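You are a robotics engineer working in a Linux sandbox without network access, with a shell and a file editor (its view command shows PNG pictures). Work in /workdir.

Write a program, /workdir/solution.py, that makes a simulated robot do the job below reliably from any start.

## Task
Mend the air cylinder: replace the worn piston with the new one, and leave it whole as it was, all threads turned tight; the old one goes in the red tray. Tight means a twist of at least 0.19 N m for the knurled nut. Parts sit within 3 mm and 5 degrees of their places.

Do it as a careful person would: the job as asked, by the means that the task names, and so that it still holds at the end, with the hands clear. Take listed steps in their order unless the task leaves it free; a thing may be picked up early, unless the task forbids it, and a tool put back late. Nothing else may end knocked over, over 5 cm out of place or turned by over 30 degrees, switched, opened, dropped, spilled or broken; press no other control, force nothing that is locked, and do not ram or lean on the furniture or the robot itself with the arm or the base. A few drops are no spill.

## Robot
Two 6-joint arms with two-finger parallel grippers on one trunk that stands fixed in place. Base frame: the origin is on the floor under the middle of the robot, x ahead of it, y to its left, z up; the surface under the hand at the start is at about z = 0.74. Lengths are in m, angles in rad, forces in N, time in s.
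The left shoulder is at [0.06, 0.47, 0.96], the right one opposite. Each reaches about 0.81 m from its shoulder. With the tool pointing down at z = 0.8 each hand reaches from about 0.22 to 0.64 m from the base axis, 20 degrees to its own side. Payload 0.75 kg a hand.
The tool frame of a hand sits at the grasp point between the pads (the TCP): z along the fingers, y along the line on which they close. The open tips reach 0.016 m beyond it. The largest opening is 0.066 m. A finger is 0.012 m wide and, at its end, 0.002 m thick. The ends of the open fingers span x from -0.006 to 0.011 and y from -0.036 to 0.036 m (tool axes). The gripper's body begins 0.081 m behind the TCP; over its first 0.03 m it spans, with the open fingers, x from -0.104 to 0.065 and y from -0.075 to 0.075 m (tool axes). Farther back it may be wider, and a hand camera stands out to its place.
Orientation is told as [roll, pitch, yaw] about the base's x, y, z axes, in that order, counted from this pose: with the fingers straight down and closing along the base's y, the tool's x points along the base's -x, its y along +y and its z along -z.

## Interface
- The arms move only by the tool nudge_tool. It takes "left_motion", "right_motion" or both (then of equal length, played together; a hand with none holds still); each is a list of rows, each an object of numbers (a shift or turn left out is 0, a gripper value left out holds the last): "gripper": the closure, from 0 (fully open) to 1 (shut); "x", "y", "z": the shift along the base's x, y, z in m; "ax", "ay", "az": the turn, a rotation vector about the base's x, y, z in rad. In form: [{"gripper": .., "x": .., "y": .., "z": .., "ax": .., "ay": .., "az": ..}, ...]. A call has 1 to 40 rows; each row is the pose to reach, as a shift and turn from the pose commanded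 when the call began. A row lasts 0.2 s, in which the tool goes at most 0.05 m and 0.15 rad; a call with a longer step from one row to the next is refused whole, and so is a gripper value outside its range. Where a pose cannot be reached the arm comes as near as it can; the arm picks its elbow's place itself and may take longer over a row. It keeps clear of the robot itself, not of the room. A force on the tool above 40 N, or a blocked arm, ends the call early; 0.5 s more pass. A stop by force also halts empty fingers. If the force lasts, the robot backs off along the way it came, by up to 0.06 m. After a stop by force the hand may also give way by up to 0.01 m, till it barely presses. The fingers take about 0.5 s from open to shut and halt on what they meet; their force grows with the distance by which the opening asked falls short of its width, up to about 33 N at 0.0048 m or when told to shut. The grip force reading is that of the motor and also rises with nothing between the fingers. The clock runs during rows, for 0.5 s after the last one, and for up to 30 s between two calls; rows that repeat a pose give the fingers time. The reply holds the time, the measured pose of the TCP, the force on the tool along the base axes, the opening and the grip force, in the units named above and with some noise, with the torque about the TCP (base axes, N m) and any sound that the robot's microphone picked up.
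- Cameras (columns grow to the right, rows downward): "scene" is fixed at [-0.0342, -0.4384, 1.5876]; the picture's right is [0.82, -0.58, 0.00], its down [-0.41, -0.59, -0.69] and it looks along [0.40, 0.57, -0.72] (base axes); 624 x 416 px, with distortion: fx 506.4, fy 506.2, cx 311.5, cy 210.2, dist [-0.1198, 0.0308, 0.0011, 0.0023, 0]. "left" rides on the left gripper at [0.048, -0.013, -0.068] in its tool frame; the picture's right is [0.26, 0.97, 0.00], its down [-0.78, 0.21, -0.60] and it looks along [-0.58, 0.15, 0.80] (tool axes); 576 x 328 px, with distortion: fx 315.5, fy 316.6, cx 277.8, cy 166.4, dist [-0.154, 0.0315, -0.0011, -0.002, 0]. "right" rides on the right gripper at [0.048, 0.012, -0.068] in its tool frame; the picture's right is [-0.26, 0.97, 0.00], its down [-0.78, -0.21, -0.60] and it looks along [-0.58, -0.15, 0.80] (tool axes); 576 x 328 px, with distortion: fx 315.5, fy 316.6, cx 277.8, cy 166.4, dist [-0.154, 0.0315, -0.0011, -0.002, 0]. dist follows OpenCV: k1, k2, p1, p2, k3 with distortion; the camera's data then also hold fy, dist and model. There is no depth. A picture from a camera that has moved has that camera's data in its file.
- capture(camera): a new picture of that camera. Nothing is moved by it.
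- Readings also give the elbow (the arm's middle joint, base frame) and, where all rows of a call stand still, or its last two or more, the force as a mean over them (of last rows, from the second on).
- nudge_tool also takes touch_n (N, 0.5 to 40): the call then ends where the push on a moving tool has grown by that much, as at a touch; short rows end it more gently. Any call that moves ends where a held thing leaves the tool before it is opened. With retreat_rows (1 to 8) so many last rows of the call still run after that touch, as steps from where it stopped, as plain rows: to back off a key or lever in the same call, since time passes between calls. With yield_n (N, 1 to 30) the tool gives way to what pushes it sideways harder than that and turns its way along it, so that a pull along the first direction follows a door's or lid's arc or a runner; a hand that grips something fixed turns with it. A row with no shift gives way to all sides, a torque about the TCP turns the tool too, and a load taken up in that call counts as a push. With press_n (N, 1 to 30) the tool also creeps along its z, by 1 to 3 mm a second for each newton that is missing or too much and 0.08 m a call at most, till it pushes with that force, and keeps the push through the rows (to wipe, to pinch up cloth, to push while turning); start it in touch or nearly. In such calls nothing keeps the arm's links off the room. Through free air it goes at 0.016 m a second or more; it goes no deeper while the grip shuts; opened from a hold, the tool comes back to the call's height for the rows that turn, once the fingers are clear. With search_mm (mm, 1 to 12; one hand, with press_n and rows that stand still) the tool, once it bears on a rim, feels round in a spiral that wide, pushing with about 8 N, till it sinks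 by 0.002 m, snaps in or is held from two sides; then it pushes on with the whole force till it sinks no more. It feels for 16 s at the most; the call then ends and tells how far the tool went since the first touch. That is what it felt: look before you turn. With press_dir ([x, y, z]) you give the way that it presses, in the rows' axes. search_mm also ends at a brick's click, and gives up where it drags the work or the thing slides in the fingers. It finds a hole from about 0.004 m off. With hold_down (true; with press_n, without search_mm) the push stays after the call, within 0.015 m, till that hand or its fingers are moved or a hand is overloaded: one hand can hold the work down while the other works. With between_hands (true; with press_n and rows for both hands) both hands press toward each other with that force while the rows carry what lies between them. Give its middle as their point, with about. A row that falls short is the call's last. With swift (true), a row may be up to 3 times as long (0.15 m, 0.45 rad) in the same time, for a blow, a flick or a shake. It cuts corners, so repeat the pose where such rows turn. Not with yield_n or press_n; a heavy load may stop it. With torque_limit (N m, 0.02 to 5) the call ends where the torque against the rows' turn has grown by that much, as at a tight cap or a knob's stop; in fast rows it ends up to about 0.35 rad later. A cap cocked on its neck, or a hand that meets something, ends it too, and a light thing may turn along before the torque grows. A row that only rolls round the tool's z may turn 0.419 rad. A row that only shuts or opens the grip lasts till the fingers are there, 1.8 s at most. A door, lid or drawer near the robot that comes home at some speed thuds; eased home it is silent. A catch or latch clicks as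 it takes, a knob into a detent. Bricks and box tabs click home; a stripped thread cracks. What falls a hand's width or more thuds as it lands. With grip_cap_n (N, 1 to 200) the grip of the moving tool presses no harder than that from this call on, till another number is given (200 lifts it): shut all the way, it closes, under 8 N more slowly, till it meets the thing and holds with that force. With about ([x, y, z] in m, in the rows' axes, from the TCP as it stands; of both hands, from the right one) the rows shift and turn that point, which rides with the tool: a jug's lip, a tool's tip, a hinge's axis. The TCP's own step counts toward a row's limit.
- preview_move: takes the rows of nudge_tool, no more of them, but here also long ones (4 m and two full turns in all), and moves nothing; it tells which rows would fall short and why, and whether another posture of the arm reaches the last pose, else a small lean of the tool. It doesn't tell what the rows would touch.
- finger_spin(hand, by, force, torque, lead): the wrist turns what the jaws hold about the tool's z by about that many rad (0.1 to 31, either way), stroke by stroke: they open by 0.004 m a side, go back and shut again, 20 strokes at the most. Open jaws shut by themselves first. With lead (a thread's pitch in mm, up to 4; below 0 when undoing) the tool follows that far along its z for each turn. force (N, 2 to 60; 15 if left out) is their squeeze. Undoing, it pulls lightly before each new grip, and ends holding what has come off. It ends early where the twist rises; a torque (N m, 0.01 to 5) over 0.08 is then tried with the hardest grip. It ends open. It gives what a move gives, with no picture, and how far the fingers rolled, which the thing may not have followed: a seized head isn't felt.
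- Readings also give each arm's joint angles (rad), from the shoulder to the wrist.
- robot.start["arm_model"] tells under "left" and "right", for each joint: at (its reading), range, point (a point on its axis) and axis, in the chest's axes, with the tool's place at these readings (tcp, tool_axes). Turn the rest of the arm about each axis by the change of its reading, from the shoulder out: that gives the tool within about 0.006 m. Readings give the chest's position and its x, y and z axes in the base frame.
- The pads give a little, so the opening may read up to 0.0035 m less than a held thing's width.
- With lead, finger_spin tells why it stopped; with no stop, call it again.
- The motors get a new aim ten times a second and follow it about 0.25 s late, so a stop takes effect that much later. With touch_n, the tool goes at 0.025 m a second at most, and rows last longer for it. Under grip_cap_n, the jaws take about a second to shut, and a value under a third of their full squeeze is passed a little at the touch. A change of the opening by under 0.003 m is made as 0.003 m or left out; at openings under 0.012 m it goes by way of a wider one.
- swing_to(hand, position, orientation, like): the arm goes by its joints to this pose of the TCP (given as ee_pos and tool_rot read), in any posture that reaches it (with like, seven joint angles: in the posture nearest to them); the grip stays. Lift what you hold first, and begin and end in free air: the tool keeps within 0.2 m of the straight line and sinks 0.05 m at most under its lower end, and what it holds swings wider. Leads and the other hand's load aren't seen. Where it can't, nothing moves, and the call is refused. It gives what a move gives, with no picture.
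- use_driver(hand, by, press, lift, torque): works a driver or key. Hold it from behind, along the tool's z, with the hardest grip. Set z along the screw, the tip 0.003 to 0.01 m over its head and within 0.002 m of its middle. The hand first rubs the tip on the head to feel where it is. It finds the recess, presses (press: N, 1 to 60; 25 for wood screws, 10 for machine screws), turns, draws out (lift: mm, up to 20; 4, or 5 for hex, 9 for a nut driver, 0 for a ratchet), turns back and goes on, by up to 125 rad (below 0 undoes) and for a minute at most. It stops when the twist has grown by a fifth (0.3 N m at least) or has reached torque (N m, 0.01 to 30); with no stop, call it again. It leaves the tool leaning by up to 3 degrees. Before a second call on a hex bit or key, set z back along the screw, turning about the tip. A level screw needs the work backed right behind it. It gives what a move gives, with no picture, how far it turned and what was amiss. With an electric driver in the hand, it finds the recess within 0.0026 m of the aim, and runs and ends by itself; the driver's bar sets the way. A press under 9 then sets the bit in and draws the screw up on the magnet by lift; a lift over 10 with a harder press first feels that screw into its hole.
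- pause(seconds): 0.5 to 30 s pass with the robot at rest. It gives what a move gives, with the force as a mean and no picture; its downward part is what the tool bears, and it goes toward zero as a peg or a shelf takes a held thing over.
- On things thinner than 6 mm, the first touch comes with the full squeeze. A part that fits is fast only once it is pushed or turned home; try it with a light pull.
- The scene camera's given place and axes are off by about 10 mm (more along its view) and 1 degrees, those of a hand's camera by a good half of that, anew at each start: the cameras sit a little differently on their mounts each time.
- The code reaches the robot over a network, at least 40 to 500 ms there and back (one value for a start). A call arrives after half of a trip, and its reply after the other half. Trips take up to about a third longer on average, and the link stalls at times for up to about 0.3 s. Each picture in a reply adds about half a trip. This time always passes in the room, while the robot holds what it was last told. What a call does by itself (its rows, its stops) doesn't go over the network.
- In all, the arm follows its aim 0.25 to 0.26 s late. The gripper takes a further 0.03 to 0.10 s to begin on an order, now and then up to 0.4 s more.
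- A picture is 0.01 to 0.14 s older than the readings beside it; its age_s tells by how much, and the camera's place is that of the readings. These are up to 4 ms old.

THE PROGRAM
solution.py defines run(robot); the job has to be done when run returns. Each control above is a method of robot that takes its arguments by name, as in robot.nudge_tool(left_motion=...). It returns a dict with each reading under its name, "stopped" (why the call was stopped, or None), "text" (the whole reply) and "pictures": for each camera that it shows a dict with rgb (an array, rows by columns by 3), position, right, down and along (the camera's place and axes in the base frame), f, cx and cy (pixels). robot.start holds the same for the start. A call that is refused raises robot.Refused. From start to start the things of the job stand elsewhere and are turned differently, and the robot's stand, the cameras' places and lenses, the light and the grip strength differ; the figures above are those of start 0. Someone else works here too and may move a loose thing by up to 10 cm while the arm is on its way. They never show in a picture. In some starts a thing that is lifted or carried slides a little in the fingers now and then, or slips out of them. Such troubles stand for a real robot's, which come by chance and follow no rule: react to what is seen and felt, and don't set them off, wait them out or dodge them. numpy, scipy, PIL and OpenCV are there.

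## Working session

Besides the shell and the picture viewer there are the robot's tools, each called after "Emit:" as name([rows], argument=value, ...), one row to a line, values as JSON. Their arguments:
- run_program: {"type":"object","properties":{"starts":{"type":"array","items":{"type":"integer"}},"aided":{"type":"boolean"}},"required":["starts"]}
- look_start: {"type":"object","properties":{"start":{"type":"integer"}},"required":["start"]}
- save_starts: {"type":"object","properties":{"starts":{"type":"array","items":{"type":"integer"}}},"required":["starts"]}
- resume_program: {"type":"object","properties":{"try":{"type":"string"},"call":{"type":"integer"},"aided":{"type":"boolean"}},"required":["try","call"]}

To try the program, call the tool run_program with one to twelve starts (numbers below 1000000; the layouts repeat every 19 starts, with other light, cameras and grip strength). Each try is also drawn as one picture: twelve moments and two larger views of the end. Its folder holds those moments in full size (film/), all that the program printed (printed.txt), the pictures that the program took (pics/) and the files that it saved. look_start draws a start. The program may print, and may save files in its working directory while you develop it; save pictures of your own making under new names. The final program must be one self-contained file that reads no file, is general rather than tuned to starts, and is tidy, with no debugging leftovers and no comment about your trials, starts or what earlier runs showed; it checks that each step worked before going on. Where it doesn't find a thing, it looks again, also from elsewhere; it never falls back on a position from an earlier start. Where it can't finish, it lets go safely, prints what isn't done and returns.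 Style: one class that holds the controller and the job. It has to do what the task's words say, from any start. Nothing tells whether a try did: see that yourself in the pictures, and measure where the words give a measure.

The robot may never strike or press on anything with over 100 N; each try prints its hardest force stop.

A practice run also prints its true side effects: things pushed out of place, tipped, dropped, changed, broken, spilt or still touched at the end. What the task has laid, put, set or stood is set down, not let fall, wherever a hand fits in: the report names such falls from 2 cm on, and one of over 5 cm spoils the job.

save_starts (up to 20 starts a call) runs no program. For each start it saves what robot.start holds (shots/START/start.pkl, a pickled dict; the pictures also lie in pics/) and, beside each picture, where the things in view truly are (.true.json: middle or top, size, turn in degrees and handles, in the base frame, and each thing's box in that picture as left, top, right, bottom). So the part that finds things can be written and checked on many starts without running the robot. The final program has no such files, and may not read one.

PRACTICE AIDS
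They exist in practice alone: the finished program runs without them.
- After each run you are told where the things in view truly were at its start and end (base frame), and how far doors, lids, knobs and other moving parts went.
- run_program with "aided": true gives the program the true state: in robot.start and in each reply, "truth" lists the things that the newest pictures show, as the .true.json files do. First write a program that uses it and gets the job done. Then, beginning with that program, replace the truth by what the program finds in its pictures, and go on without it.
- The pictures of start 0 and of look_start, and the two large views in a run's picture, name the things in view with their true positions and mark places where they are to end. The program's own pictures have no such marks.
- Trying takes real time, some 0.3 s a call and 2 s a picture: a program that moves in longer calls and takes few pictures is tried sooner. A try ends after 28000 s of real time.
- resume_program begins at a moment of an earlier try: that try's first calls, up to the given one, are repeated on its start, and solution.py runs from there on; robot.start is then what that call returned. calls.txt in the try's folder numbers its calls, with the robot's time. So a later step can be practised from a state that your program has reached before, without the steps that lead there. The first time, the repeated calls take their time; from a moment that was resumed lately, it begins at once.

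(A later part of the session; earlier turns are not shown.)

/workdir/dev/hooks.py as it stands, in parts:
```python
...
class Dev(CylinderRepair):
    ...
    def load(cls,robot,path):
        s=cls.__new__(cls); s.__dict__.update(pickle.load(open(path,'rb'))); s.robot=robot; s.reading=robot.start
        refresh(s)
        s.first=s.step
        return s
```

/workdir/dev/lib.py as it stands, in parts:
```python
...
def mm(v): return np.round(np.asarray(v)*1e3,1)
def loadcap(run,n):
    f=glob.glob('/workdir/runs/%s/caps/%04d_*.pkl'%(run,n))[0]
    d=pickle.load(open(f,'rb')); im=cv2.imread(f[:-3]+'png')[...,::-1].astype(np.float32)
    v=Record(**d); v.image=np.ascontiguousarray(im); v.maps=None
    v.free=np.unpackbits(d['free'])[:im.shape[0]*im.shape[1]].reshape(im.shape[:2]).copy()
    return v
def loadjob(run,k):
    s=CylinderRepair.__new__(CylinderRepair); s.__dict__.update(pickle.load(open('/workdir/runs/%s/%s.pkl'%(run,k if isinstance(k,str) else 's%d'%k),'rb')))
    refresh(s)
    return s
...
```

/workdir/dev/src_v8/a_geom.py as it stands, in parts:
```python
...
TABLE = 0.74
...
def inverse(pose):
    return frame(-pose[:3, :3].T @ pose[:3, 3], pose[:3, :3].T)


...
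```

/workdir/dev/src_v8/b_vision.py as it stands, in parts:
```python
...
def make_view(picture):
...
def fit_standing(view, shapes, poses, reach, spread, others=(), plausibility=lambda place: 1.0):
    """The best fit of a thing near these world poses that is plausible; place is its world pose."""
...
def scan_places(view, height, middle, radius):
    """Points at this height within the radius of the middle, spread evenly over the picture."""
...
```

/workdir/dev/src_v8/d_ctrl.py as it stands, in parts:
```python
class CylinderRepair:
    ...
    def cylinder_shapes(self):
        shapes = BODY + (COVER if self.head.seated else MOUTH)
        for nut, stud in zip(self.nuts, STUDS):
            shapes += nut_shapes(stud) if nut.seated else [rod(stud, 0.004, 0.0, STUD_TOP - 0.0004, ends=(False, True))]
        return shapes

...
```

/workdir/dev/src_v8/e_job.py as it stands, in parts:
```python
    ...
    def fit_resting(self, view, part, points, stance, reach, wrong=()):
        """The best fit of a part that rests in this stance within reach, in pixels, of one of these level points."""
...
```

View /tmp/g.png

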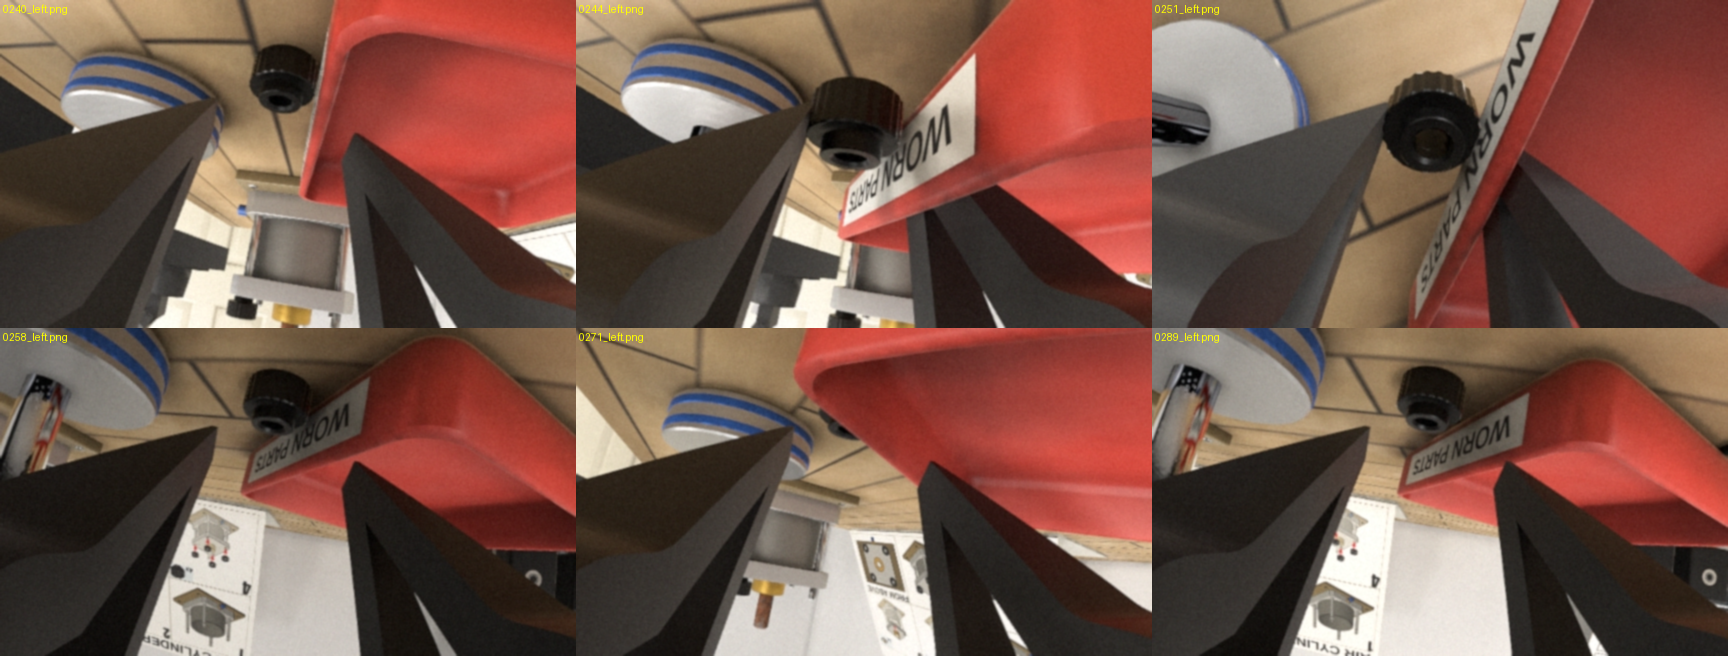

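```bash
cd /workdir && sed -n '105,431p' src/b_vision.py
```

```text
    return np.concatenate(edges)


# ---------------------------------------------------------------------------------- pictures

def make_view(picture):
    rgb = np.asarray(picture["rgb"], np.float32)
    axes = np.array([picture["right"], picture["down"], picture["along"]], float).T
    lens = np.array([[picture["f"], 0, picture["cx"]], [0, picture.get("fy", picture["f"]), picture["cy"]], [0, 0, 1]])
    return Record(image=cv2.GaussianBlur(rgb, (0, 0), 0.7), lens=lens,
                  dist=np.array(picture.get("dist", np.zeros(5)), float),
                  pose=frame(picture["position"], Rotation.from_matrix(axes).as_matrix()),
                  free=np.ones(rgb.shape[:2], np.uint8), size=np.array(rgb.shape[1::-1]), covers=[], maps=None)


def project(view, points):
    """Pixels of points given in the camera's frame."""
    depth = np.maximum(points[..., 2], 1e-3)
    x, y = points[..., 0] / depth, points[..., 1] / depth
    r2 = np.minimum(x * x + y * y, 2.5)
    k1, k2, p1, p2, k3 = view.dist
    gain = 1 + r2 * (k1 + r2 * (k2 + r2 * k3))
    bent = np.stack([x * gain + 2 * p1 * x * y + p2 * (r2 + 2 * x * x),
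                     y * gain + p1 * (r2 + 2 * y * y) + 2 * p2 * x * y], -1)
    return bent * np.diag(view.lens)[:2] + view.lens[:2, 2]


def rays(view, pixels):
    """Unit directions of pixels in the camera's frame."""
    flat = cv2.undistortPointsIter(np.asarray(pixels, float).reshape(-1, 1, 2), view.lens, view.dist,
                                   None, None, (3, 30, 1e-9)).reshape(-1, 2)
    lines = np.c_[flat, np.ones(len(flat))]
    return lines / np.linalg.norm(lines, axis=1)[:, None]


def sample(image, pixels, border=cv2.BORDER_REPLICATE):
    pixels = pixels.astype(np.float32)
    return cv2.remap(image, pixels[..., 0], pixels[..., 1], cv2.INTER_LINEAR, borderMode=border)


def silhouette(view, solids):
    """Which pixels are covered by these convex solids, each given by its corners in the camera's frame."""
    mask = np.zeros(view.free.shape, np.uint8)
    for corners in solids:
        ahead, behind = corners[corners[:, 2] > 0.01, None], corners[corners[:, 2] <= 0.01]
        if len(ahead):
            cuts = ahead + (behind - ahead) * (ahead[..., 2:] - 0.01) / (ahead - behind)[..., 2:]
            pixels = project(view, np.r_[ahead[:, 0], cuts.reshape(-1, 3)])
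            cv2.fillPoly(mask, [cv2.convexHull(pixels.round().astype(np.int32))], 1)
    return mask > 0


def covered(view, things):
    """Which pixels are covered by these things, given as (shapes, world pose)."""
    back = inverse(view.pose)
    return silhouette(view, [apply(back @ pose, shape.corners)
                             for shapes, pose in things for shape in shapes if shape.planes is not None])


def add_fingers(view, mount, opening):
    """Note what the fingers hide: as solids, and as the pixels that they cover."""
    solids = []
    for side in (1, -1):
        corners = (FINGER + [0, opening / 2, 0]) * [1, side, 1]
        planes = ConvexHull(corners).equations
        solids.append(Record(planes=planes[:, :3], reach=0.0012 * (side * planes[:, 1] > -0.9) - planes[:, 3]))
        view.free[silhouette(view, [apply(inverse(mount), corners)])] = 0
    view.free = cv2.erode(view.free, np.ones((7, 7), np.uint8))
    view.covers = [(solids, inverse(mount))]


def in_view(view, pixels):
    return ((pixels > 3) & (pixels < view.size - 4)).all(-1)


def is_ahead(points):
    """Which points, given in the camera's frame, lie within the lens's field."""
    return points[..., 2] > 0.6 * np.linalg.norm(points, axis=-1)


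def edge_pixels(view, pose, edges):
    """Pixels and normals of edge points; pose leads from the thing's frame to the camera's."""
    pixels = project(view, apply(pose, edges[:, :3]))
    along = project(view, apply(pose, edges[:, :3] + 1e-4 * edges[:, 3:6])) - pixels
    return pixels, along[:, ::-1] * [-1, 1] / (np.linalg.norm(along, axis=1)[:, None] + 1e-9)


def visible_edges(view, shapes, pose, others=()):
    """The edge points of a thing that neither it nor the others, as (shapes, pose), hide."""
    eye = inverse(pose)[:3, 3]
    edges = np.concatenate([edge for shape in shapes
                            for edge in (round_edges(shape.round, eye) if shape.round else shape.edges)])
    edges = edges[in_view(view, project(view, apply(pose, edges[:, :3])))]
    edges = edges[~hidden(edges[:, :3], eye, shapes)]
    for other, other_pose in [*others, *view.covers]:
        back = inverse(other_pose)
        edges = edges[~hidden(apply(back @ pose, edges[:, :3]), back[:3, 3], other)]
    return edges


def nearest_edges(view, pixels, normals, dark, window):
    """For each pixel, the distance along its normal to the picture's edge and that edge's strength."""
    steps = np.arange(-window - 1, window + 1.01, 0.5)
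    line = pixels[:, None] + steps[None, :, None] * normals[:, None]
    aside = (normals[:, ::-1] * [1, -1])[:, None]
    profile = sum(sample(view.image, line + k * aside) for k in (-1, 0, 1)) / 3
    change, steps = profile[:, 2:] - profile[:, :-2], steps[1:-1]
    slope = np.where(dark[:, None] * change.sum(2) < 0, 0.0, np.sqrt((change ** 2).mean(2)))
    inner = slope[:, 1:-1]
    merit = ((inner >= slope[:, 2:]) & (inner > slope[:, :-2])) * np.sqrt(inner) * np.exp(-(steps[1:-1] / window) ** 2)
    row, best = np.arange(len(pixels)), merit.argmax(1) + 1
    a, b, c = slope[row, best - 1], slope[row, best], slope[row, best + 1]
    distance = steps[best] + np.clip(0.25 * (a - c) / np.minimum(a - 2 * b + c, -1e-6), -0.5, 0.5)
    return distance, np.where(merit.max(1) > 0, b, 0.0)


def no_fit(pose):
    return Record(pose=pose, score=0.0, count=0, information=np.zeros((6, 6)))


def fit_edges(view, edges_at, pose, spread, windows=(5, 3, 2, 2), prior=None):
    """Refine a pose (thing to camera) so that the thing's edges meet the picture's.

    spread is the covariance, or the six deviations, of the prior pose in the thing's own frame.
    """
    spread = np.asarray(spread, float)
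    belief = np.linalg.inv(spread) if spread.ndim == 2 else np.diag(spread ** -2.0)
    prior = pose if prior is None else prior
    result = no_fit(pose)
    for window in windows:
        edges = edges_at(result.pose)
        if len(edges) < 12:
            return no_fit(pose)
        pixels, normals = edge_pixels(view, result.pose, edges)
        distance, strength = nearest_edges(view, pixels, normals, edges[:, 6], window)
        moved = [project(view, apply(result.pose @ offset(1e-5 * unit), edges[:, :3])) for unit in np.eye(6)]
        jacobian = np.stack([((m - pixels) * normals).sum(1) / 1e-5 for m in moved], 1)
        so_far, step = offset_of(inverse(prior) @ result.pose), np.zeros(6)
        for _ in range(5):
            miss = distance - jacobian @ step
            weight = (strength > 2) * strength / (strength + 8) / (1 + (4 * miss / window) ** 2) * (2 / window) ** 2
            information = jacobian.T @ (jacobian * weight[:, None])
            step = np.linalg.solve(information + belief, jacobian.T @ (weight * distance) - belief @ so_far)
        met = (np.abs(distance - jacobian @ step) < 1) & (strength > 2.5)
        result = Record(pose=result.pose @ offset(step), score=float(met.mean()), count=int(met.sum()),
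                        information=information)
    return result


def edge_maps(image, blur):
    """For 16 directions, how clearly each pixel lies on an edge across it: any edge, and one that brightens."""
    smooth = cv2.GaussianBlur(image, (0, 0), blur)
    gx, gy = (cv2.Sobel(smooth, -1, *order) * blur / 8 for order in ((1, 0), (0, 1)))
    xx, xy, yy = (gx * gx).mean(2), (gx * gy).mean(2), (gy * gy).mean(2)
    power, light_x, light_y = xx + yy + 1e-6, gx.sum(2), gy.sum(2)
    clear = np.sqrt(power) / (np.sqrt(power) + 5)
    maps = []
    for angle in np.arange(16) * np.pi / 8:
        c, s = float(np.cos(angle)), float(np.sin(angle))
        across = ((c * c * xx + 2 * c * s * xy + s * s * yy) / power) ** 3 * clear
        maps.append((across, across * (c * light_x + s * light_y > 0)))
    return np.array(maps, np.float32)


def direction_index(normals):
    return np.round(np.arctan2(normals[:, 1], normals[:, 0]) / (np.pi / 8)).astype(int) % 16


def peaks(score, count, radius):
    """The best places (column, row) in a score map, kept apart by the radius."""
    score, found = score.copy(), []
    for _ in range(count):
        row, column = np.unravel_index(score.argmax(), score.shape)
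        found.append((float(score[row, column]), np.array([column, row])))
        cv2.circle(score, (int(column), int(row)), int(radius), -1e3, -1)
    return found


def slide_edges(view, edges_at, poses, reach, count=3, up=None, allowed=lambda pose: True):
    """Slide each pose across the picture by up to reach pixels; the best results that are allowed, best first.

    With up, the poses glide in the planes across that direction; without, they swing round the camera.
    """
    if view.maps is None:
        view.maps = edge_maps(view.image, 1.5) - 0.15
        view.maps[:, :, view.free == 0] = 0
    maps, found = np.pad(view.maps, ((0, 0), (0, 0), (reach, reach), (reach, reach))), []
    for pose in poses:
        edges = edges_at(pose)
        if len(edges) < 12:
            continue
        pixels, normals = edge_pixels(view, pose, edges)
        total = sum(maps[k, int(dark), y:y + 2 * reach + 1:2, x:x + 2 * reach + 1:2]
                    for (x, y), k, dark in zip(pixels.round().astype(int), direction_index(normals), edges[:, 6]))
        for score, spot in peaks(total / np.sqrt(len(edges)), count, 4):
            a, b = rays(view, [pixels.mean(0), pixels.mean(0) + 2 * spot - reach])
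            if up is None:
                found.append((score, frame(axes=turn(np.cross(a, b))) @ pose))
            elif max(a @ up, b @ up) < -0.15:
                depth = apply(pose, edges[:, :3].mean(0)) @ up
                found.append((score, shifted(pose, depth * (b / (b @ up) - a / (a @ up)))))
    return list(islice(filter(allowed, (pose for _, pose in sorted(found, key=lambda item: -item[0])[:400])), count))


def merit(fit):
    return fit.score * np.sqrt(fit.count)


def fit_standing(view, shapes, poses, reach, spread, others=(), plausibility=lambda place: 1.0):
    """The best fit of a thing near these world poses that is plausible; place is its world pose."""
    back = inverse(view.pose)
    covers = [(other, back @ pose) for other, pose in others]

    def edges_at(pose):
        return visible_edges(view, shapes, pose, covers)

    guesses, fits = [back @ pose for pose in poses], [no_fit(back)]
    if reach:
        guesses = slide_edges(view, edges_at, guesses, reach, 4, back[:3, 2],
                              lambda pose: plausibility(view.pose @ pose) > 0.5)
    for guess in guesses:
        fits.append(fit_edges(view, edges_at, guess, spread))
        fits[-1].score *= np.interp(plausibility(view.pose @ fits[-1].pose), (0.4, 0.55, 0.8), (0, 0.85, 1))
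    fit = max(fits, key=merit)
    fit.place = view.pose @ fit.pose
    return fit


def scan_places(view, height, middle, radius):
    """Points at this height within the radius of the middle, spread evenly over the picture."""
    pixels = np.stack(np.meshgrid(*(np.arange(20, size, 40) for size in view.size)), -1).reshape(-1, 2)
    lines, eye = rays(view, pixels) @ view.pose[:3, :3].T, view.pose[:3, 3]
    lines = lines[lines[:, 2] < -0.2]
    points = eye + lines * (height - eye[2]) / lines[:, 2:]
    return points[np.linalg.norm(points[:, :2] - middle[:2], axis=1) < radius]


def top_view(view, height):
    """The picture's colours on the level grid at this height; black where it does not show the grid."""
    points = apply(inverse(view.pose), GRID + height * UP)
    pixels = project(view, points)
    colours = sample(view.image * view.free[..., None], pixels, cv2.BORDER_CONSTANT)
    return colours * is_ahead(points)[..., None]


def is_red(colours):
    return (colours[..., 0] > 1.9 * colours[..., 1:].max(-1)) & (colours[..., 0] > 50)


def is_bench(colours, middle):
    """Which cells have the colour that prevails on the bench round the middle."""
    tint = np.log(colours[..., :2] + 4) - np.log(colours[..., 1:] + 4)
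    light = colours.mean(-1)
    warm = (tint.min(-1) > 0.05) & (light > 45) & ~is_red(colours)
    near = warm & (np.linalg.norm(GRID[..., :2] - middle[:2], axis=-1) < 0.3)
    if near.sum() < 200:
        return np.zeros(light.shape, bool)
    alike = np.abs(tint - np.median(tint[near], 0)).max(-1) < 0.16
    return cv2.medianBlur((warm & alike & (light > 0.55 * np.median(light[near]))).astype(np.uint8), 5) > 0


def bench_colour(view, middle):
    """The bench's colour round the middle, or None if the picture shows too little of it."""
    colours = top_view(view, TABLE)
    colours = colours[is_bench(colours, middle) & (colours.min(-1) > 0)]
    return np.median(colours, 0) if len(colours) > 50 else None


def has_tone(view, part, pose, bench):
    """Whether the picture is as light and as blue, beside the bench's colour, as the part would be in this pose."""
    pixels = project(view, apply(inverse(view.pose) @ pose, part.patch))
    columns, rows = pixels[in_view(view, pixels)].round().astype(int).T
    colours = view.image[rows, columns][view.free[rows, columns] > 0]
    if len(colours) < 0.3 * len(pixels) or bench is None:
        return False
    ratio = (np.median(colours, 0) + 1) / bench
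    return ratio.mean() < part.light and part.blue[0] < ratio[2] / ratio[0] < part.blue[1]


def darkness(view, part, pose, usable):
    """How cleanly the outline of a black part in this pose divides dark or grey pixels from others; 1 at best."""
    body, best = covered(view, [(part.shapes, pose)]), 0.0
    size = 2 * int(0.08 * np.sqrt(body.sum())) + 5
    rim = (cv2.dilate(body.astype(np.uint8), np.ones((size, size))) > 0) & ~body
    if (body & usable).sum() > 0.3 * body.sum() and (rim & usable).sum() > 0.2 * rim.sum():
        for tint in ((1, 0, 0), (1, 0, -0.85)):
            inside, outside = view.image[body & usable] @ tint, view.image[rim & usable] @ tint
            level = 0.58 * np.median(inside) + 0.42 * np.median(outside)
            if np.median(inside) < 0.75 * np.median(outside):
                best = max(best, float((inside < level).mean() - (outside < level).mean()))
    return best


def spottiness(view, points, usable):
    """For each point, how much it looks as if something black, of a nut's size, lay there; 1 at best."""
    def reds(radius):
        local = apply(inverse(view.pose), points[:, None] + radius * COMPASS + 0.011 * UP)
        pixels = project(view, local)
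        seen = (sample(np.float32(usable), pixels, cv2.BORDER_CONSTANT) > 0.9) & is_ahead(local)
        return sample(view.image, pixels)[..., 0], seen

    (inner, inner_seen), (outer, outer_seen) = reds(0.006), reds(0.024)
    level = np.percentile(np.where(inner_seen, inner, 255), 70, axis=1) + 5
    return ((1 - level[:, None] / (outer + 5)).clip(0, 0.6) / 0.6 * outer_seen).sum(1) / outer_seen.sum(1).clip(min=9)


def fit_tray(views, middle, before=None):
    """The tray's pose from where the views show red or bench: as before if that still fits, None if in doubt."""
    def inside(points):
        return (np.abs(points)[..., :2] < TRAY_SIZE[:2] / 2 - 0.004).all(-1)

    evidence = np.zeros(GRID.shape[:2], np.float32)
    for view in views:
        foot, rim = top_view(view, TABLE + TRAY_FLOOR), top_view(view, TABLE + TRAY_SIZE[2])
        evidence += 1.0 * (is_red(foot) & is_red(rim)) - (is_bench(foot, middle) | is_bench(rim, middle))
    if before is not None and (evidence[inside(apply(inverse(before), GRID))] < 0).mean() < 0.08:
        return before
    cells = np.stack(np.meshgrid(*[np.arange(-22, 23) * CELL] * 2, 0.0, indexing="ij"), -1)[:, :, 0]
    yaws = np.arange(0, np.pi, np.pi / 30)
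    masks = [np.float32(inside(cells @ turn(yaw * UP))) for yaw in yaws]
    scores = np.array([cv2.filter2D(evidence.clip(-1, 1), -1, mask / mask.sum(), borderType=cv2.BORDER_CONSTANT)
                       for mask in masks])
    score = scores.max(0)
    places = GRID[score > score.max() - 0.03]
    if score.max() < 0.45 or np.ptp(places, axis=0).max() > 0.03:
        return None
    return frame(places.mean(0) + TABLE * UP, turn(yaws[scores.max((1, 2)).argmax()] * UP))
```

```bash
cd /workdir && ls runs/034_start130/pics | head -8; cat runs/034_start130/pics/$(ls runs/034_start130/pics | grep json | head -1) | cut -c1-600; ls shots/0 shots/0/pics; grep -h "open [0-9]" runs/03[234]_*/dev.log | grep -v "stroke" | sed 's/.*open \([0-9.]*\) .*/\1/' | awk '{printf "%.4f\n",$1}' | sort | uniq -c | tr '\n' ';'; echo; grep -h "stroke" runs/03[234]_*/dev.log | grep open | sed 's/.*open \([0-9.]*\) .*/\1/' | sort | uniq -c | tr '\n' ';'
```

```text
000_left.json
000_left.png
000_right.json
000_right.png
000_scene.json
000_scene.png
002_left.json
002_left.png
{"position": [0.253, 0.1731, 1.1461], "right": [-0.2524, 0.9676, 0.0131], "down": [0.7828, 0.1962, 0.5906], "along": [0.5688, 0.1593, -0.8069], "f": 315.5, "cx": 277.8, "cy": 166.4, "fy": 316.6, "dist": [-0.154, 0.0315, -0.0011, -0.002, 0], "model": "radial", "age_s": 0.017}
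shots/0:
pics
start.pkl

shots/0/pics:
000_left.json
000_left.png
000_left.true.json
000_right.json
000_right.png
000_right.true.json
000_scene.json
000_scene.png
000_scene.true.json
      4 0.0147;      4 0.0148;      3 0.0151;     20 0.0153;    146 0.0154;     59 0.0155;     12 0.0156;     12 0.0230;     34 0.0231;    186 0.0232;     71 0.0233;    146 0.0234;     84 0.0235;     28 0.0236;     20 0.0237;     63 0.0238;     15 0.0239;      1 0.0272;      1 0.0274;     29 0.0345;     39 0.0346;     35 0.0347;      1 0.0348;     20 0.0349;     32 0.0350;     17 0.0351;     11 0.0352;     20 0.0353;     20 0.0354;      8 0.0356;     14 0.0357;      1 0.0364;
      1 0.0;      1 0.0213;      1 0.0217;     48 0.023;     81 0.0231;    479 0.0232;    128 0.0233;    274 0.0234;    178 0.0235;    119 0.0236;    180 0.0237;    512 0.0238;    191 0.0239;     90 0.024;     12 0.0241;      4 0.0242;      4 0.0243;      3 0.0244;      3 0.0245;      4 0.0247;      1 0.0248;
```

```bash
cd /workdir && cat > /tmp/a.py <<'E'
exec(open('/workdir/dev/lib.py').read())
import os,json
def pic(p):
    d=json.load(open(p+'.json')); d['rgb']=cv2.imread(p+'.png')[...,::-1]; return make_view(d)
for d in sorted(glob.glob('/workdir/runs/03[234]_start*')):
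    run=os.path.basename(d)
    s=loadjob(run,1)
    v=pic(d+'/pics/000_scene')
    fit=fit_standing(v,s.cylinder_shapes(),[s.cylinder],30,[0.02,0.02,0.012,0.015,0.015,0.03])
    c=s.cylinder@inverse(fit.place); old=s.corrections['scene']
    P=s.new.pose[:3,3]
    out=[]
    for cor in (c,old):
        w=pic(d+'/pics/000_scene'); w.pose=cor@w.pose
        f=s.fit_resting(w,s.new,scan_places(w,TABLE,P,0.06),s.new.stances[0],22)
        out.append('%.2f %s'%(f.score,mm(f.place[:2,3]-P[:2])))
    print(run,'%.2f'%fit.score,fit.count,'old',int(not np.allclose(old,np.eye(4))),*out,sep=' | ')
E
python3 /tmp/a.py
```

```text
032_start0 | 0.80 | 749 | old | 1 | 0.76 [ 0.1 -0.1] | 0.76 [0.1 0.1]
032_start1 | 0.85 | 763 | old | 1 | 0.32 [16.1 53. ] | 0.36 [ 11.  -11.3]
032_start11 | 0.78 | 738 | old | 1 | 0.96 [ 0.1 -3.7] | 0.96 [-0.2 -4.1]
032_start13 | 0.81 | 666 | old | 1 | 0.93 [ 2.3 -0.6] | 0.93 [ 2.1 -0.6]
032_start14 | 0.83 | 775 | old | 1 | 0.81 [-1.   2.4] | 0.79 [-0.8  1.4]
032_start15 | 0.75 | 723 | old | 1 | 0.93 [-3.8 -1.6] | 0.93 [-3.7 -1.9]
032_start16 | 0.68 | 621 | old | 1 | 0.89 [0.2 0.5] | 0.89 [-0.   0.3]
032_start17 | 0.81 | 772 | old | 1 | 0.91 [-2.1  1.6] | 0.91 [-2.1  1.6]
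032_start18 | 0.86 | 724 | old | 1 | 0.94 [ 1.6 -1.2] | 0.94 [ 1.6 -1.6]
032_start2 | 0.80 | 767 | old | 0 | 0.92 [1.2 1.1] | 0.90 [-20.4  24.6]Traceback (most recent call last):
  File "/tmp/a.py", line 15, in <module>
    f=s.fit_resting(w,s.new,scan_places(w,TABLE,P,0.06),s.new.stances[0],22)
  File "<string>", line 1237, in fit_resting
IndexError: index 0 is out of bounds for axis 0 with size 0
```

```bash
cd /workdir && sed -i "s/        f=s.fit_resting(w,s.new,scan_places(w,TABLE,P,0.06),s.new.stances\[0\],22)/        f=s.fit_resting(w,s.new,[np.r_[P[:2],TABLE]],s.new.stances[0],30)/" /tmp/a.py && python3 /tmp/a.py | tail -n +11
```

```text
032_start4 | 0.82 | 696 | old | 1 | 0.88 [-1.8  1.3] | 0.91 [-2.2  1.7]
032_start6 | 0.79 | 765 | old | 1 | 0.90 [0.5 3.1] | 0.90 [0.5 3.2]
033_start100 | 0.86 | 816 | old | 1 | 0.86 [3.2 0.9] | 0.86 [2.7 0.7]
033_start102 | 0.81 | 777 | old | 0 | 0.93 [-0.4  1.7] | 0.94 [  5.5 -17.7]
033_start103 | 0.83 | 788 | old | 1 | 0.73 [-2.6  0.8] | 0.74 [-3.   0.7]
033_start104 | 0.84 | 795 | old | 0 | 0.73 [-1.9  2.7] | 0.73 [-22.3  16.6]
033_start105 | 0.73 | 678 | old | 1 | 0.92 [-0.  -0.3] | 0.91 [-0.2 -0.5]
033_start106 | 0.79 | 762 | old | 1 | 0.96 [ 2.2 -2.6] | 0.96 [ 2.7 -2.8]
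033_start107 | 0.78 | 711 | old | 1 | 0.45 [  0.5 -14.3] | 0.45 [  0.4 -14.4]
033_start110 | 0.80 | 783 | old | 0 | 0.94 [-1.6  1. ] | 0.93 [11.1  8.9]
033_start13 | 0.82 | 672 | old | 1 | 0.93 [-0.8  0.2] | 0.93 [-0.9  0.2]
033_start95 | 0.79 | 747 | old | 1 | 0.70 [ 1.2 -1. ] | 0.70 [ 1.  -0.5]
033_start96 | 0.85 | 820 | old | 1 | 0.67 [1.8 1.3] | 0.66 [1.9 1.5]
033_start98 | 0.84 | 710 | old | 1 | 0.89 [0.5 0.8] | 0.89 [0.7 0.3]
034_start102 | 0.81 | 781 | old | 0 | 0.93 [-1.5  0.8] | 0.94 [  4.1 -18.2]
034_start114 | 0.85 | 847 | old | 1 | 0.40 [ 2.4 -2.6] | 0.40 [ 2.6 -2.5]
034_start115 | 0.86 | 818 | old | 1 | 0.88 [2.3 2.3] | 0.88 [2.1 2.2]
034_start116 | 0.77 | 734 | old | 1 | 0.95 [-0.4 -0.8] | 0.95 [-0.6 -0.5]
034_start118 | 0.81 | 699 | old | 1 | 0.92 [-1.5  1. ] | 0.94 [-2.7  0.2]
034_start120 | 0.83 | 719 | old | 1 | 0.94 [-1.1  2.7] | 0.93 [-1.5  2.5]
034_start121 | 0.75 | 739 | old | 0 | 0.90 [-0.4  1.5] | 0.91 [ 24.6 -29.3]
034_start127 | 0.81 | 784 | old | 1 | 0.88 [-1.5  0.1] | 0.89 [-0.6 -0.4]
034_start128 | 0.81 | 788 | old | 0 | 0.96 [1.  3.8] | 0.69 [-16.5 -39.9]
034_start130 | 0.84 | 806 | old | 0 | 0.92 [-1.3 -0.2] | 0.91 [-19.5 -12. ]
034_start131 | 0.83 | 798 | old | 1 | 0.87 [1.3 0.5] | 0.87 [1.7 0.7]
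034_start132 | 0.81 | 792 | old | 1 | 0.91 [ 2.3 -1.7] | 0.90 [ 2.2 -1.6]
```

```bash
cd /workdir && cat > /tmp/a.py <<'E'
exec(open('/workdir/dev/lib.py').read())
import os,json
for d in sorted(glob.glob('/workdir/runs/03[34]_start*')):
    run=os.path.basename(d)
    s=loadjob(run,1); P=s.new.pose[:3,3]
    caps=sorted(glob.glob(d+'/caps/*.pkl')); caps=[c for c in caps if int(os.path.basename(c)[:4])<=s.n][-2:]
    out=[]
    for c in caps:
        v=loadcap(run,int(os.path.basename(c)[:4]))
        fit=fit_standing(v,s.cylinder_shapes(),[s.cylinder],30,[0.02,0.02,0.012,0.015,0.015,0.03])
        o='%s cyl %.2f %d %s'%(v.camera,fit.score,fit.count,mm(fit.place[:3,3]-s.cylinder[:3,3]).round())
        for cor in (np.eye(4),s.corrections[v.camera]):
            w=loadcap(run,v.n); w.pose=cor@w.pose
            f=s.fit_resting(w,s.new,[np.r_[P[:2],TABLE]],s.new.stances[0],30)
            o+=' %.2f %s'%(f.score,mm(f.place[:2,3]-P[:2]).round()) if f.score>.6 else ' -'
        out.append(o)
    print(run,*out,sep=' | ')
E
python3 /tmp/a.py
```

```text
033_start100 | left cyl 0.00 0 [-386.  160. -838.] 0.87 [  5. -10.] 0.87 [  5. -10.] | right cyl 0.81 554 [-0.  1. -2.] 0.98 [1. 1.] 0.97 [1. 3.]
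033_start102 | left cyl 0.67 377 [-2. -1.  2.] 0.92 [ 0. -2.] 0.95 [1. 0.] | right cyl 0.79 56 [-5.  4. -1.] - -
033_start103 | left cyl 0.69 42 [-4. 22. -1.] 0.85 [-4.  6.] 0.85 [-4.  6.] | right cyl 0.66 325 [-3. -3. -2.] - -
033_start104 | left cyl 0.70 220 [ 3. -4.  2.] 0.95 [ 2. -4.] 0.93 [-2.  1.] | right cyl 0.68 366 [1. 1. 4.] - -
033_start105 | left cyl 0.00 0 [-431.  112. -838.] 0.91 [-4.  8.] 0.91 [-4.  8.] | right cyl 0.79 509 [0. 1. 2.] - -
033_start106 | left cyl 0.00 0 [-465.  164. -838.] 0.97 [-4.  1.] 0.97 [-4.  1.] | right cyl 0.79 780 [-0.  1. -2.] - -
033_start107 | left cyl 0.63 138 [-2. -7. -5.] 0.98 [-2. -0.] 0.98 [-2. -0.] | right cyl 0.69 621 [0. 2. 2.] - -
033_start110 | left cyl 0.59 54 [22. 17.  2.] 0.87 [ 0. -2.] 0.87 [ 0. -2.] | right cyl 0.78 666 [-0. -0. -2.] 0.96 [-2. -2.] 0.97 [-1.  0.]
033_start13 | left cyl 1.00 13 [4. 6. 1.] 0.96 [0. 4.] 0.96 [0. 4.] | right cyl 0.79 596 [-0. -1. -4.] - -
033_start95 | left cyl 0.82 325 [-3. -3. -5.] - - | right cyl 0.85 264 [2. 6. 1.] - -
033_start96 | left cyl 0.28 181 [127. -75.  -4.] 0.97 [-3.  2.] 0.97 [-3.  2.] | right cyl 0.76 755 [-2. -0. -3.] - -
033_start98 | left cyl 0.69 276 [-2.  6.  2.] 0.89 [0. 2.] 0.90 [ 3. -2.] | right cyl 0.70 368 [-2.  2. -5.] 0.95 [-2. -5.] 0.95 [3. 3.]
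034_start102 | left cyl 0.69 388 [-1. -1.  1.] 0.89 [-1. -2.] 0.94 [ 0. -0.] | right cyl 0.79 66 [-6.  5. -2.] - -
034_start114 | left cyl 0.88 390 [-3. -2. -2.] - - | right cyl 0.88 328 [0. 8. 0.] - -
034_start115 | left cyl 0.76 256 [-6. -2. -8.] 0.92 [-5.  3.] 0.93 [ 3. -2.] | right cyl 0.72 703 [-2.  0. -3.] - -
034_start116 | left cyl 0.00 0 [-373.  172. -838.] - - | right cyl 0.81 528 [ 1.  1. -0.] 0.89 [2. 3.] 0.88 [0. 2.]
034_start118 | left cyl 0.70 362 [-1.  3.  3.] 0.87 [ 1. -0.] 0.87 [-0. -1.] | right cyl 0.82 61 [-4. -3.  1.] - -
034_start120 | left cyl 0.69 143 [ 0. -5. -0.] 0.90 [-1. -4.] 0.90 [-1. -4.] | right cyl 0.66 152 [-3.  1.  1.] - -
034_start121 | left cyl 0.67 392 [-2. -0.  3.] 0.88 [-0. -3.] 0.93 [-2. -1.] | right cyl 0.94 76 [-2.  2.  2.] - -
034_start127 | left cyl 0.00 0 [-432.  102. -838.] 0.94 [ 1. -1.] 0.94 [ 1. -1.] | right cyl 0.79 575 [-0.  0. -1.] - -
034_start128 | left cyl 0.00 0 [-446.  115. -838.] 0.92 [ 3. -5.] 0.92 [ 3. -5.] | right cyl 0.80 665 [-1.  2. -0.] - -
034_start130 | left cyl 0.64 252 [-2.  6. -0.] 0.90 [-0.  2.] 0.87 [ 1. -4.] | right cyl 0.64 268 [ 4. -4. -2.] - -
034_start131 | left cyl 0.00 0 [-364.   60. -838.] 0.90 [-2.  5.] 0.90 [-2.  5.] | right cyl 0.81 385 [ 2.  4. -0.] 0.92 [5. 3.] 0.92 [ 2. -0.]
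034_start132 | left cyl 0.84 65 [-4.  0. -4.] 0.88 [-3.  7.] 0.88 [-3.  7.] | right cyl 0.73 407 [-1. -1. -2.] 0.95 [-1.  0.] 0.95 [2. 3.]
```

```bash
cd /workdir && grep -B6 -A12 '^!! #' runs/034_start128/dev.log | cut -c1-250 | head -50; echo ------; grep -A60 -m1 '^!! #' runs/034_start114/dev.log | grep -v stroke | cut -c1-230 | head -40; echo -----; grep '^!!' runs/034_start118/dev.log | cut -c1-250; echo; grep -B3 -A14 -m1 '^!! #' runs/034_start127/dev.log | cut -c1-230
```

```text
 #280 near worn piston [(0.94, 62), (0.75, 57), (0.6, 58), (0.49, 47)] [ -0.   -0.  -67.7] err [-0.1 -0.2  0.8] tilt 0.2/0
 #280 located worn piston right lean 0.43 home
  #283 r rise 0.100 pos 1.1 0.2 97.6 | tilt 0.43 q7 0.03 | lag 0 -8 -1 2 5 0 | F 1.2 1.7 -5.0 Mz -0.03 | open 0.0154 33.2
  #284 grip worn piston 0.85 78 7 contact [ 1.5 -0.1  5.3] axis [-0.412 -0.002] at [ 1.2 -0.2 30.3] err [ 0.1 -0.2  0.8] tilt 0.1/0 F [1.2, 1.7, -5.0]
  #288 grip worn piston 0.90 83 7 contact [ 1.4 -0.1  5.4] axis [-0.412 -0.001] at [ 75.7 158.  -42.3] err [ 8.3 -1.5  2.2] tilt 0.6/0 F [3.4, 3.4, -4.3]
 #290 tray [ 65.7 149.4 -98. ] 72 [(array([ 0.068,  0.167, -0.083]), -89.0)]
!! #291 t=756.5 nudge_tool | stopped in row 4 (right hand): the arm was blocked; the commanded pose is now the measured one
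!! RECOVER the right arm was held up | persist attempt lay_in_tray travel cross move follow follow
  #293 r rise 0.020 pos -0.2 -0.6 13.6 | tilt 0.34 q7 0.03 | lag 0 -8 -14 0 12 0 | F 5.0 4.7 -4.4 Mz 0.02 | open 0.0154 33.1
  #294 grip worn piston 0.86 84 7 contact [ 2.2 -0.1  4. ] axis [-0.342 -0.003] at [ 59.9 142.9 -79.1] err [ 6.5 -2.6  0.4] tilt 0.7/1 F [5.0, 4.7, -4.4]
 #296 set_down worn piston [-106.4   35.3  -98. ] clear 12.7
!! #297 t=764.7 nudge_tool | stopped in row 6 (right hand): the arm was blocked; the commanded pose is now the measured one
  #301 r release z=4.6 tip 0.02 pos 503.8 26.3 847.0 | tilt 0.33 q7 0.03 | lag 0 16 0 0 2 2 | F -2.4 -3.5 -4.4 Mz 0.05 | open 0.0154 32.9
 #306 tray [ 65.7 149.4 -98. ] 72 [(array([ 0.07 ,  0.169, -0.083]), -89.0)]
 #312 near worn piston [(0.77, 103), (0.33, 25), (0.0, 0), (0.0, 0), (0.31, 26), (0.35, 50), (0.43, 65), (0.34, 34), (0.44, 61)] [ 60.6 138.  -96.2] err [10.4 -5.5 -1.7] tilt 0.4/0
 #312 located worn piston left lean 0.66 [ 55.6 140.5 -93.7]
 #314 tray [ 65.7 149.4 -98. ] 72 [(array([ 0.07 ,  0.169, -0.083]), -89.0)]
== #314 t=795.0 fitting the new piston cpu 72
 #317 near new piston [(0.87, 154), (0.09, 10), (0.0, 0), (0.0, 0), (0.34, 44), (0.25, 44), (0.46, 75), (0.28, 45), (0.49, 95)] [-80.7 209.8 -98.8] err [10.4  1.6 -0.3] tilt 0.2/0
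 #317 located new piston left lean 0.11 [-106.4   35.3  -98. ]
  #320 l rise 0.030 pos -0.7 0.5 30.8 | tilt 0.12 q7 0.05 | lag -1 3 -8 0 6 -1 | F -1.4 0.5 -6.3 Mz -0.02 | open 0.0154 32.7
  #321 grip new piston 0.75 101 7 contact [4.1 0.2 5.4] axis [-0.119 -0.003] at [-81.2 210.2 -67.9] err [10.7  2.  -1.4] tilt 0.3/0 F [-1.4, 0.5, -6.3]
 #323 set_down new piston [-106.4   35.3  -98. ] clear 12.3
  #327 grip new piston 0.78 105 7 contact [5.  0.1 4.3] axis [-0.112 -0.003] at [-105.2   34.9  -63.4] err [ 2.2  3.5 -0.9] tilt 0.8/1 F [1.0, -1.3, -4.6]
------
!! #516 t=1265.8 nudge_tool | stopped in row 8 (right hand): the held thing left the tool; the commanded pose is now the measured one
!! RECOVER the nut slipped out of the fingers | persist attempt run_on travel cross rise rise move follow follow send
 #522 near nut [(0.0, 0), (0.0, 0), (0.0, 0), (0.0, 0), (0.0, 0), (0.0, 0), (0.0, 0), (0.0, 0), (0.0, 0), (0.0, 0), (0.0, 0), (0.0, 0), (0.0, 0)] None NONE err [18.1 19.7 -3.5] tilt 0.0/90
 #522 scan right nut [] [  80.  -134.1  -98. ] err [-1.  -3.1 -3.5] tilt 0.0/90
 #527 near nut [(0.47, 29), (0.49, 40), (0.53, 40), (0.81, 61), (0.41, 31), (0.41, 33), (0.58, 39), (0.48, 30), (0.44, 31), (0.38, 33), (0.0, 0), (0.0, 0), (0.0, 0)] [  86.3 -125.9  -84.7] err [-0.4 -1.1  1.2] tilt 90.1/90
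!! #530 t=1296.8 nudge_tool | right hand out of reach, approached as far as the arm can: row 15 (row 15: the arm can't take that pose from this posture; short by 0.013 m and 0.017 rad)
!! RECOVER the right arm was held up | persist attempt locate locate travel cross move follow follow
 #536 near nut [(0.35, 27), (0.63, 52), (0.87, 55), (0.39, 26), (0.34, 26), (0.42, 36), (0.68, 38), (0.43, 29), (0.4, 34), (0.29, 24), (0.0, 0), (0.0, 0), (0.0, 0)] [  87.2 -126.6  -84.3] err [ 0.5 -1.9  1.7] tilt 90.1/90
 #536 located nut right lean 0.00 [  86.3 -125.9  -84.7]
  #539 r rise 0.032 pos 0.1 -0.4 29.9 | tilt 0.63 q7 0.08 | lag 3 -6 1 58 4 -58 | F 0.8 0.5 -0.9 Mz 0.02 | open 0.0232 32.9
  #540 grip nut 0.82 49 7 contact [ 3.1 -0.   5.8] axis [ 0.811 -0.002] at [  87.  -126.5  -53.1] err [ 0.1 -2.6  1.8] tilt 90.4/90 F [0.8, 0.5, -0.9]
 #542 set_down nut [  77.5 -134.1  -98. ] clear 48.8
  #546 grip nut 0.62 38 13 contact [3.2 0.  5.9] axis [ 0.836 -0.005] at [  80.7 -134.5  -61.3] err [ 0.7 -1.3  1.7] tilt 21.0/18 F [-3.0, -2.0, -0.3]
  #547 r release z=1.4 tip 0.37 pos 417.2 -148.6 757.8 | tilt 0.62 q7 0.41 | lag 2 9 1 2 -4 -4 | F -2.1 -2.3 3.2 Mz -0.02 | open 0.0232 33.1
!! RECOVER a pose is out of the right arm's reach | persist attempt locate locate travel cross rise rise move follow follow solve
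 #556 near nut [(0.87, 53), (0.37, 28), (0.39, 34), (0.34, 30), (0.3, 22), (0.52, 33), (0.35, 25), (0.33, 24), (0.45, 30), (0.29, 28), (0.0, 0), (0.0, 0), (0.0, 0)] [  83.3 -133.1  -97.5] err [ 0.3 -1.1  0. ] tilt 0.1/0
 #556 located nut right lean 0.00 home
  #559 r rise 0.030 pos 1.1 0.1 28.3 | tilt 0.01 q7 0.02 | lag -1 -8 3 5 2 -2 | F 2.5 1.6 -1.1 Mz -0.03 | open 0.0232 32.9
  #560 grip nut 0.76 47 7 contact [ 2.1 -0.1  4.4] axis [-0.009 -0.007] at [  84.2 -133.4  -68.2] err [-0.7 -1.3  1.3] tilt 0.7/0 F [2.5, 1.6, -1.1]
  #564 grip nut 0.74 45 13 contact [ 2.2 -0.   4.2] axis [-0.027 -0.009] at [  35.6 -107.7   30.9] err [-1.3 -1.5  1.4] tilt 1.3/1 F [-1.2, -0.8, -1.1]
  #564 sight right True 0.79 125 -0.2 0.4 1.4 -4.8 0.8 -1.9
  #566 grip nut 0.75 46 13 contact [ 2.1 -0.1  4.3] axis [-0.009 -0.014] at [ 37.2 -38.8  20.6] err [ 0.1 -0.9  1.1] tilt 0.8/2 F [-1.1, -1.5, -0.1]
  #566 sight right True 0.86 77 0.2 0.2 0.9 -4.4 3.0 -3.8
  pass_rim 0.014 0.007500000000000001
  #568 r rim 6 part [ 0.5 -0.5  8. ] pos 0.6 -0.5 1.5 | tilt 0.01 q7 0.02 | lag 3 3 6 -3 -8 2 | F -1.4 -1.7 3.2 Mz 0.02 | open 0.0232 33.2
  #598 sight right True 0.88 93 0.0 0.6 0.2 -3.9 1.2 0.2
 #598 near nut [(0.84, 52), (0.85, 53), (0.89, 55), (0.31, 19), (0.34, 21)] [ 38.  -38.9   0.9] err [-0.  -0.9  0.4] tilt 0.3/0
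 #598 located nut right lean 0.00 [ 37.7 -38.3   0.6]
== #598 t=1458.8 tightening the nuts cpu 99
  #602 sight right True 0.80 330 0.2 -0.2 0.8 -5.5 -0.7 2.4
 #602 near nut [(0.92, 56), (0.92, 56), (0.92, 56), (0.3, 18), (0.3, 18)] [-38.  -38.6   0.5] err [-0.  -0.6 -0. ] tilt 0.4/0
 #602 located nut right lean 0.00 [-38.4 -38.5   1. ]
 tightened 0 0.13 3.36
    -0.93:0.06/0.05 -0.85:0.05/0.05 -0.77:0.05/0.03 -0.57:0.04/0.02 -0.37:0.03/-0.03 -0.17:0.04/0.04 0.03:0.05/0.04 0.23:0.06/0.04 0.43:0.03/0.00 0.63:0.05/0.03 0.83:0.04/0.00 1.03:0.06/0.04 -0.81:0.03/0.01 -0.61:0.04/0.04 -0.41:0
  #642 sight left True 0.87 110 -0.1 0.1 0.3 -4.4 -2.4 0.0
 #642 near nut [(0.94, 58), (0.92, 57), (0.92, 57), (0.92, 57), (0.37, 23)] [38.3 37.3  0.6] err [ 0.3 -0.7  0.1] tilt 0.2/0
 #642 located nut left lean 0.00 [38.1 37.2  0.2]
 tightened 1 0.13 3.2
    -0.93:0.02/0.00 -0.85:0.03/0.01 -0.77:0.04/0.04 -0.56:0.03/0.03 -0.36:0.03/0.03 -0.17:0.04/0.02 0.03:0.06/0.06 0.23:0.04/0.02 0.43:0.06/0.08 0.63:0.02/0.00 0.83:0.06/0.07 1.03:0.05/0.04 -0.81:0.04/0.04 -0.61:0.04/0.02 -0.41:0.
  #675 sight left True 0.85 382 -0.3 0.5 -0.2 -0.3 3.9 -0.5
-----
!! #787 t=1915.8 nudge_tool | stopped in row 1 (right hand): the held thing left the tool; the commanded pose is now the measured one

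 #327 located new piston right lean 0.00 home
  #330 r rise 0.030 pos 0.5 1.1 30.4 | tilt 0.01 q7 0.05 | lag 0 -2 -2 -1 7 -2 | F 1.6 3.7 -4.9 Mz 0.02 | open 0.0154 33.1
  #331 grip new piston 0.81 104 7 contact [ 3.  -0.4  4.2] axis [-0.011  0.001] at [-111.4   86.4  -69.8] err [ 0.7  1.5 -1.3] tilt 0.2/0 F [1.6, 3.7, -4.9]
!! #332 t=812.9 nudge_tool | stopped in row 5 (right hand): the held thing left the tool; the commanded pose is now the measured one
!! RECOVER the new piston slipped out of the fingers | persist attempt lower_piston travel cross rise rise move follow follow send
 #338 near new piston [(0.95, 174), (0.35, 42), (0.0, 0), (0.0, 0), (0.25, 27), (0.49, 94), (0.36, 61), (0.36, 65), (0.32, 60)] [-109.8   87.2 -100.9] err [ 0.1  0.4 -2.4] tilt 0.2/0
 #338 located new piston right lean 0.00 [-109.4   89.   -98. ]
  #341 r rise 0.030 pos 0.0 -0.4 30.1 | tilt 0.01 q7 0.05 | lag 0 0 -8 0 6 -2 | F 0.9 1.4 -5.0 Mz 0.02 | open 0.0154 33.1
  #342 grip new piston 0.80 104 7 contact [ 2.2 -0.5  3.9] axis [-0.013  0.   ] at [-110.4   87.2  -70.2] err [ 0.9  0.5 -2.7] tilt 0.4/0 F [0.9, 1.4, -5.0]
 #344 set_down new piston [-111.7   92.1  -98. ] clear 16.1
  #346 grip new piston 0.81 105 7 contact [ 2.3 -0.5  3.9] axis [-0.014 -0.   ] at [-113.1   92.4  -62.7] err [ 0.   0.2 -2.2] tilt 0.2/1 F [-1.1, -1.1, -5.4]
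  #347 r release z=-2.0 tip 0.00 pos 320.0 -6.9 840.0 | tilt 0.01 q7 0.05 | lag -2 2 5 -2 -3 2 | F -0.4 0.1 -3.9 Mz -0.02 | open 0.0154 32.6
 #352 near new piston [(0.88, 165), (0.18, 24), (0.23, 40), (0.0, 0), (0.23, 20), (0.4, 86), (0.37, 62), (0.49, 86), (0.31, 58)] [-112.1   93.  -100.8] err [-0.1  0.3 -2.3] tilt 0.2/0
 #352 located new piston right lean 0.00 home
  #355 r rise 0.030 pos 0.5 0.5 28.2 | tilt 0.00 q7 0.06 | lag 0 -9 2 1 1 -3 | F -0.9 0.5 -5.8 Mz 0.03 | open 0.0154 32.9
  #356 grip new piston 0.82 107 7 contact [ 3.6 -0.4  4.9] axis [-0.012 -0.001] at [-112.1   93.3  -72.3] err [ 0.3  0.8 -2.8] tilt 0.6/0 F [-0.9, 0.5, -5.8]
  #360 grip new piston 0.80 105 7 contact [ 4.  -0.5  4.8] axis [-0.009  0.001] at [ 0.3 -0.7 32.2] err [ 1.4  0.3 -3.3] tilt 0.0/0 F [-0.8, -1.6, -5.6]
  #360 sight right False 0.67 30 -0.8 0.2 -0.1 0.4 -0.7 2.3
```

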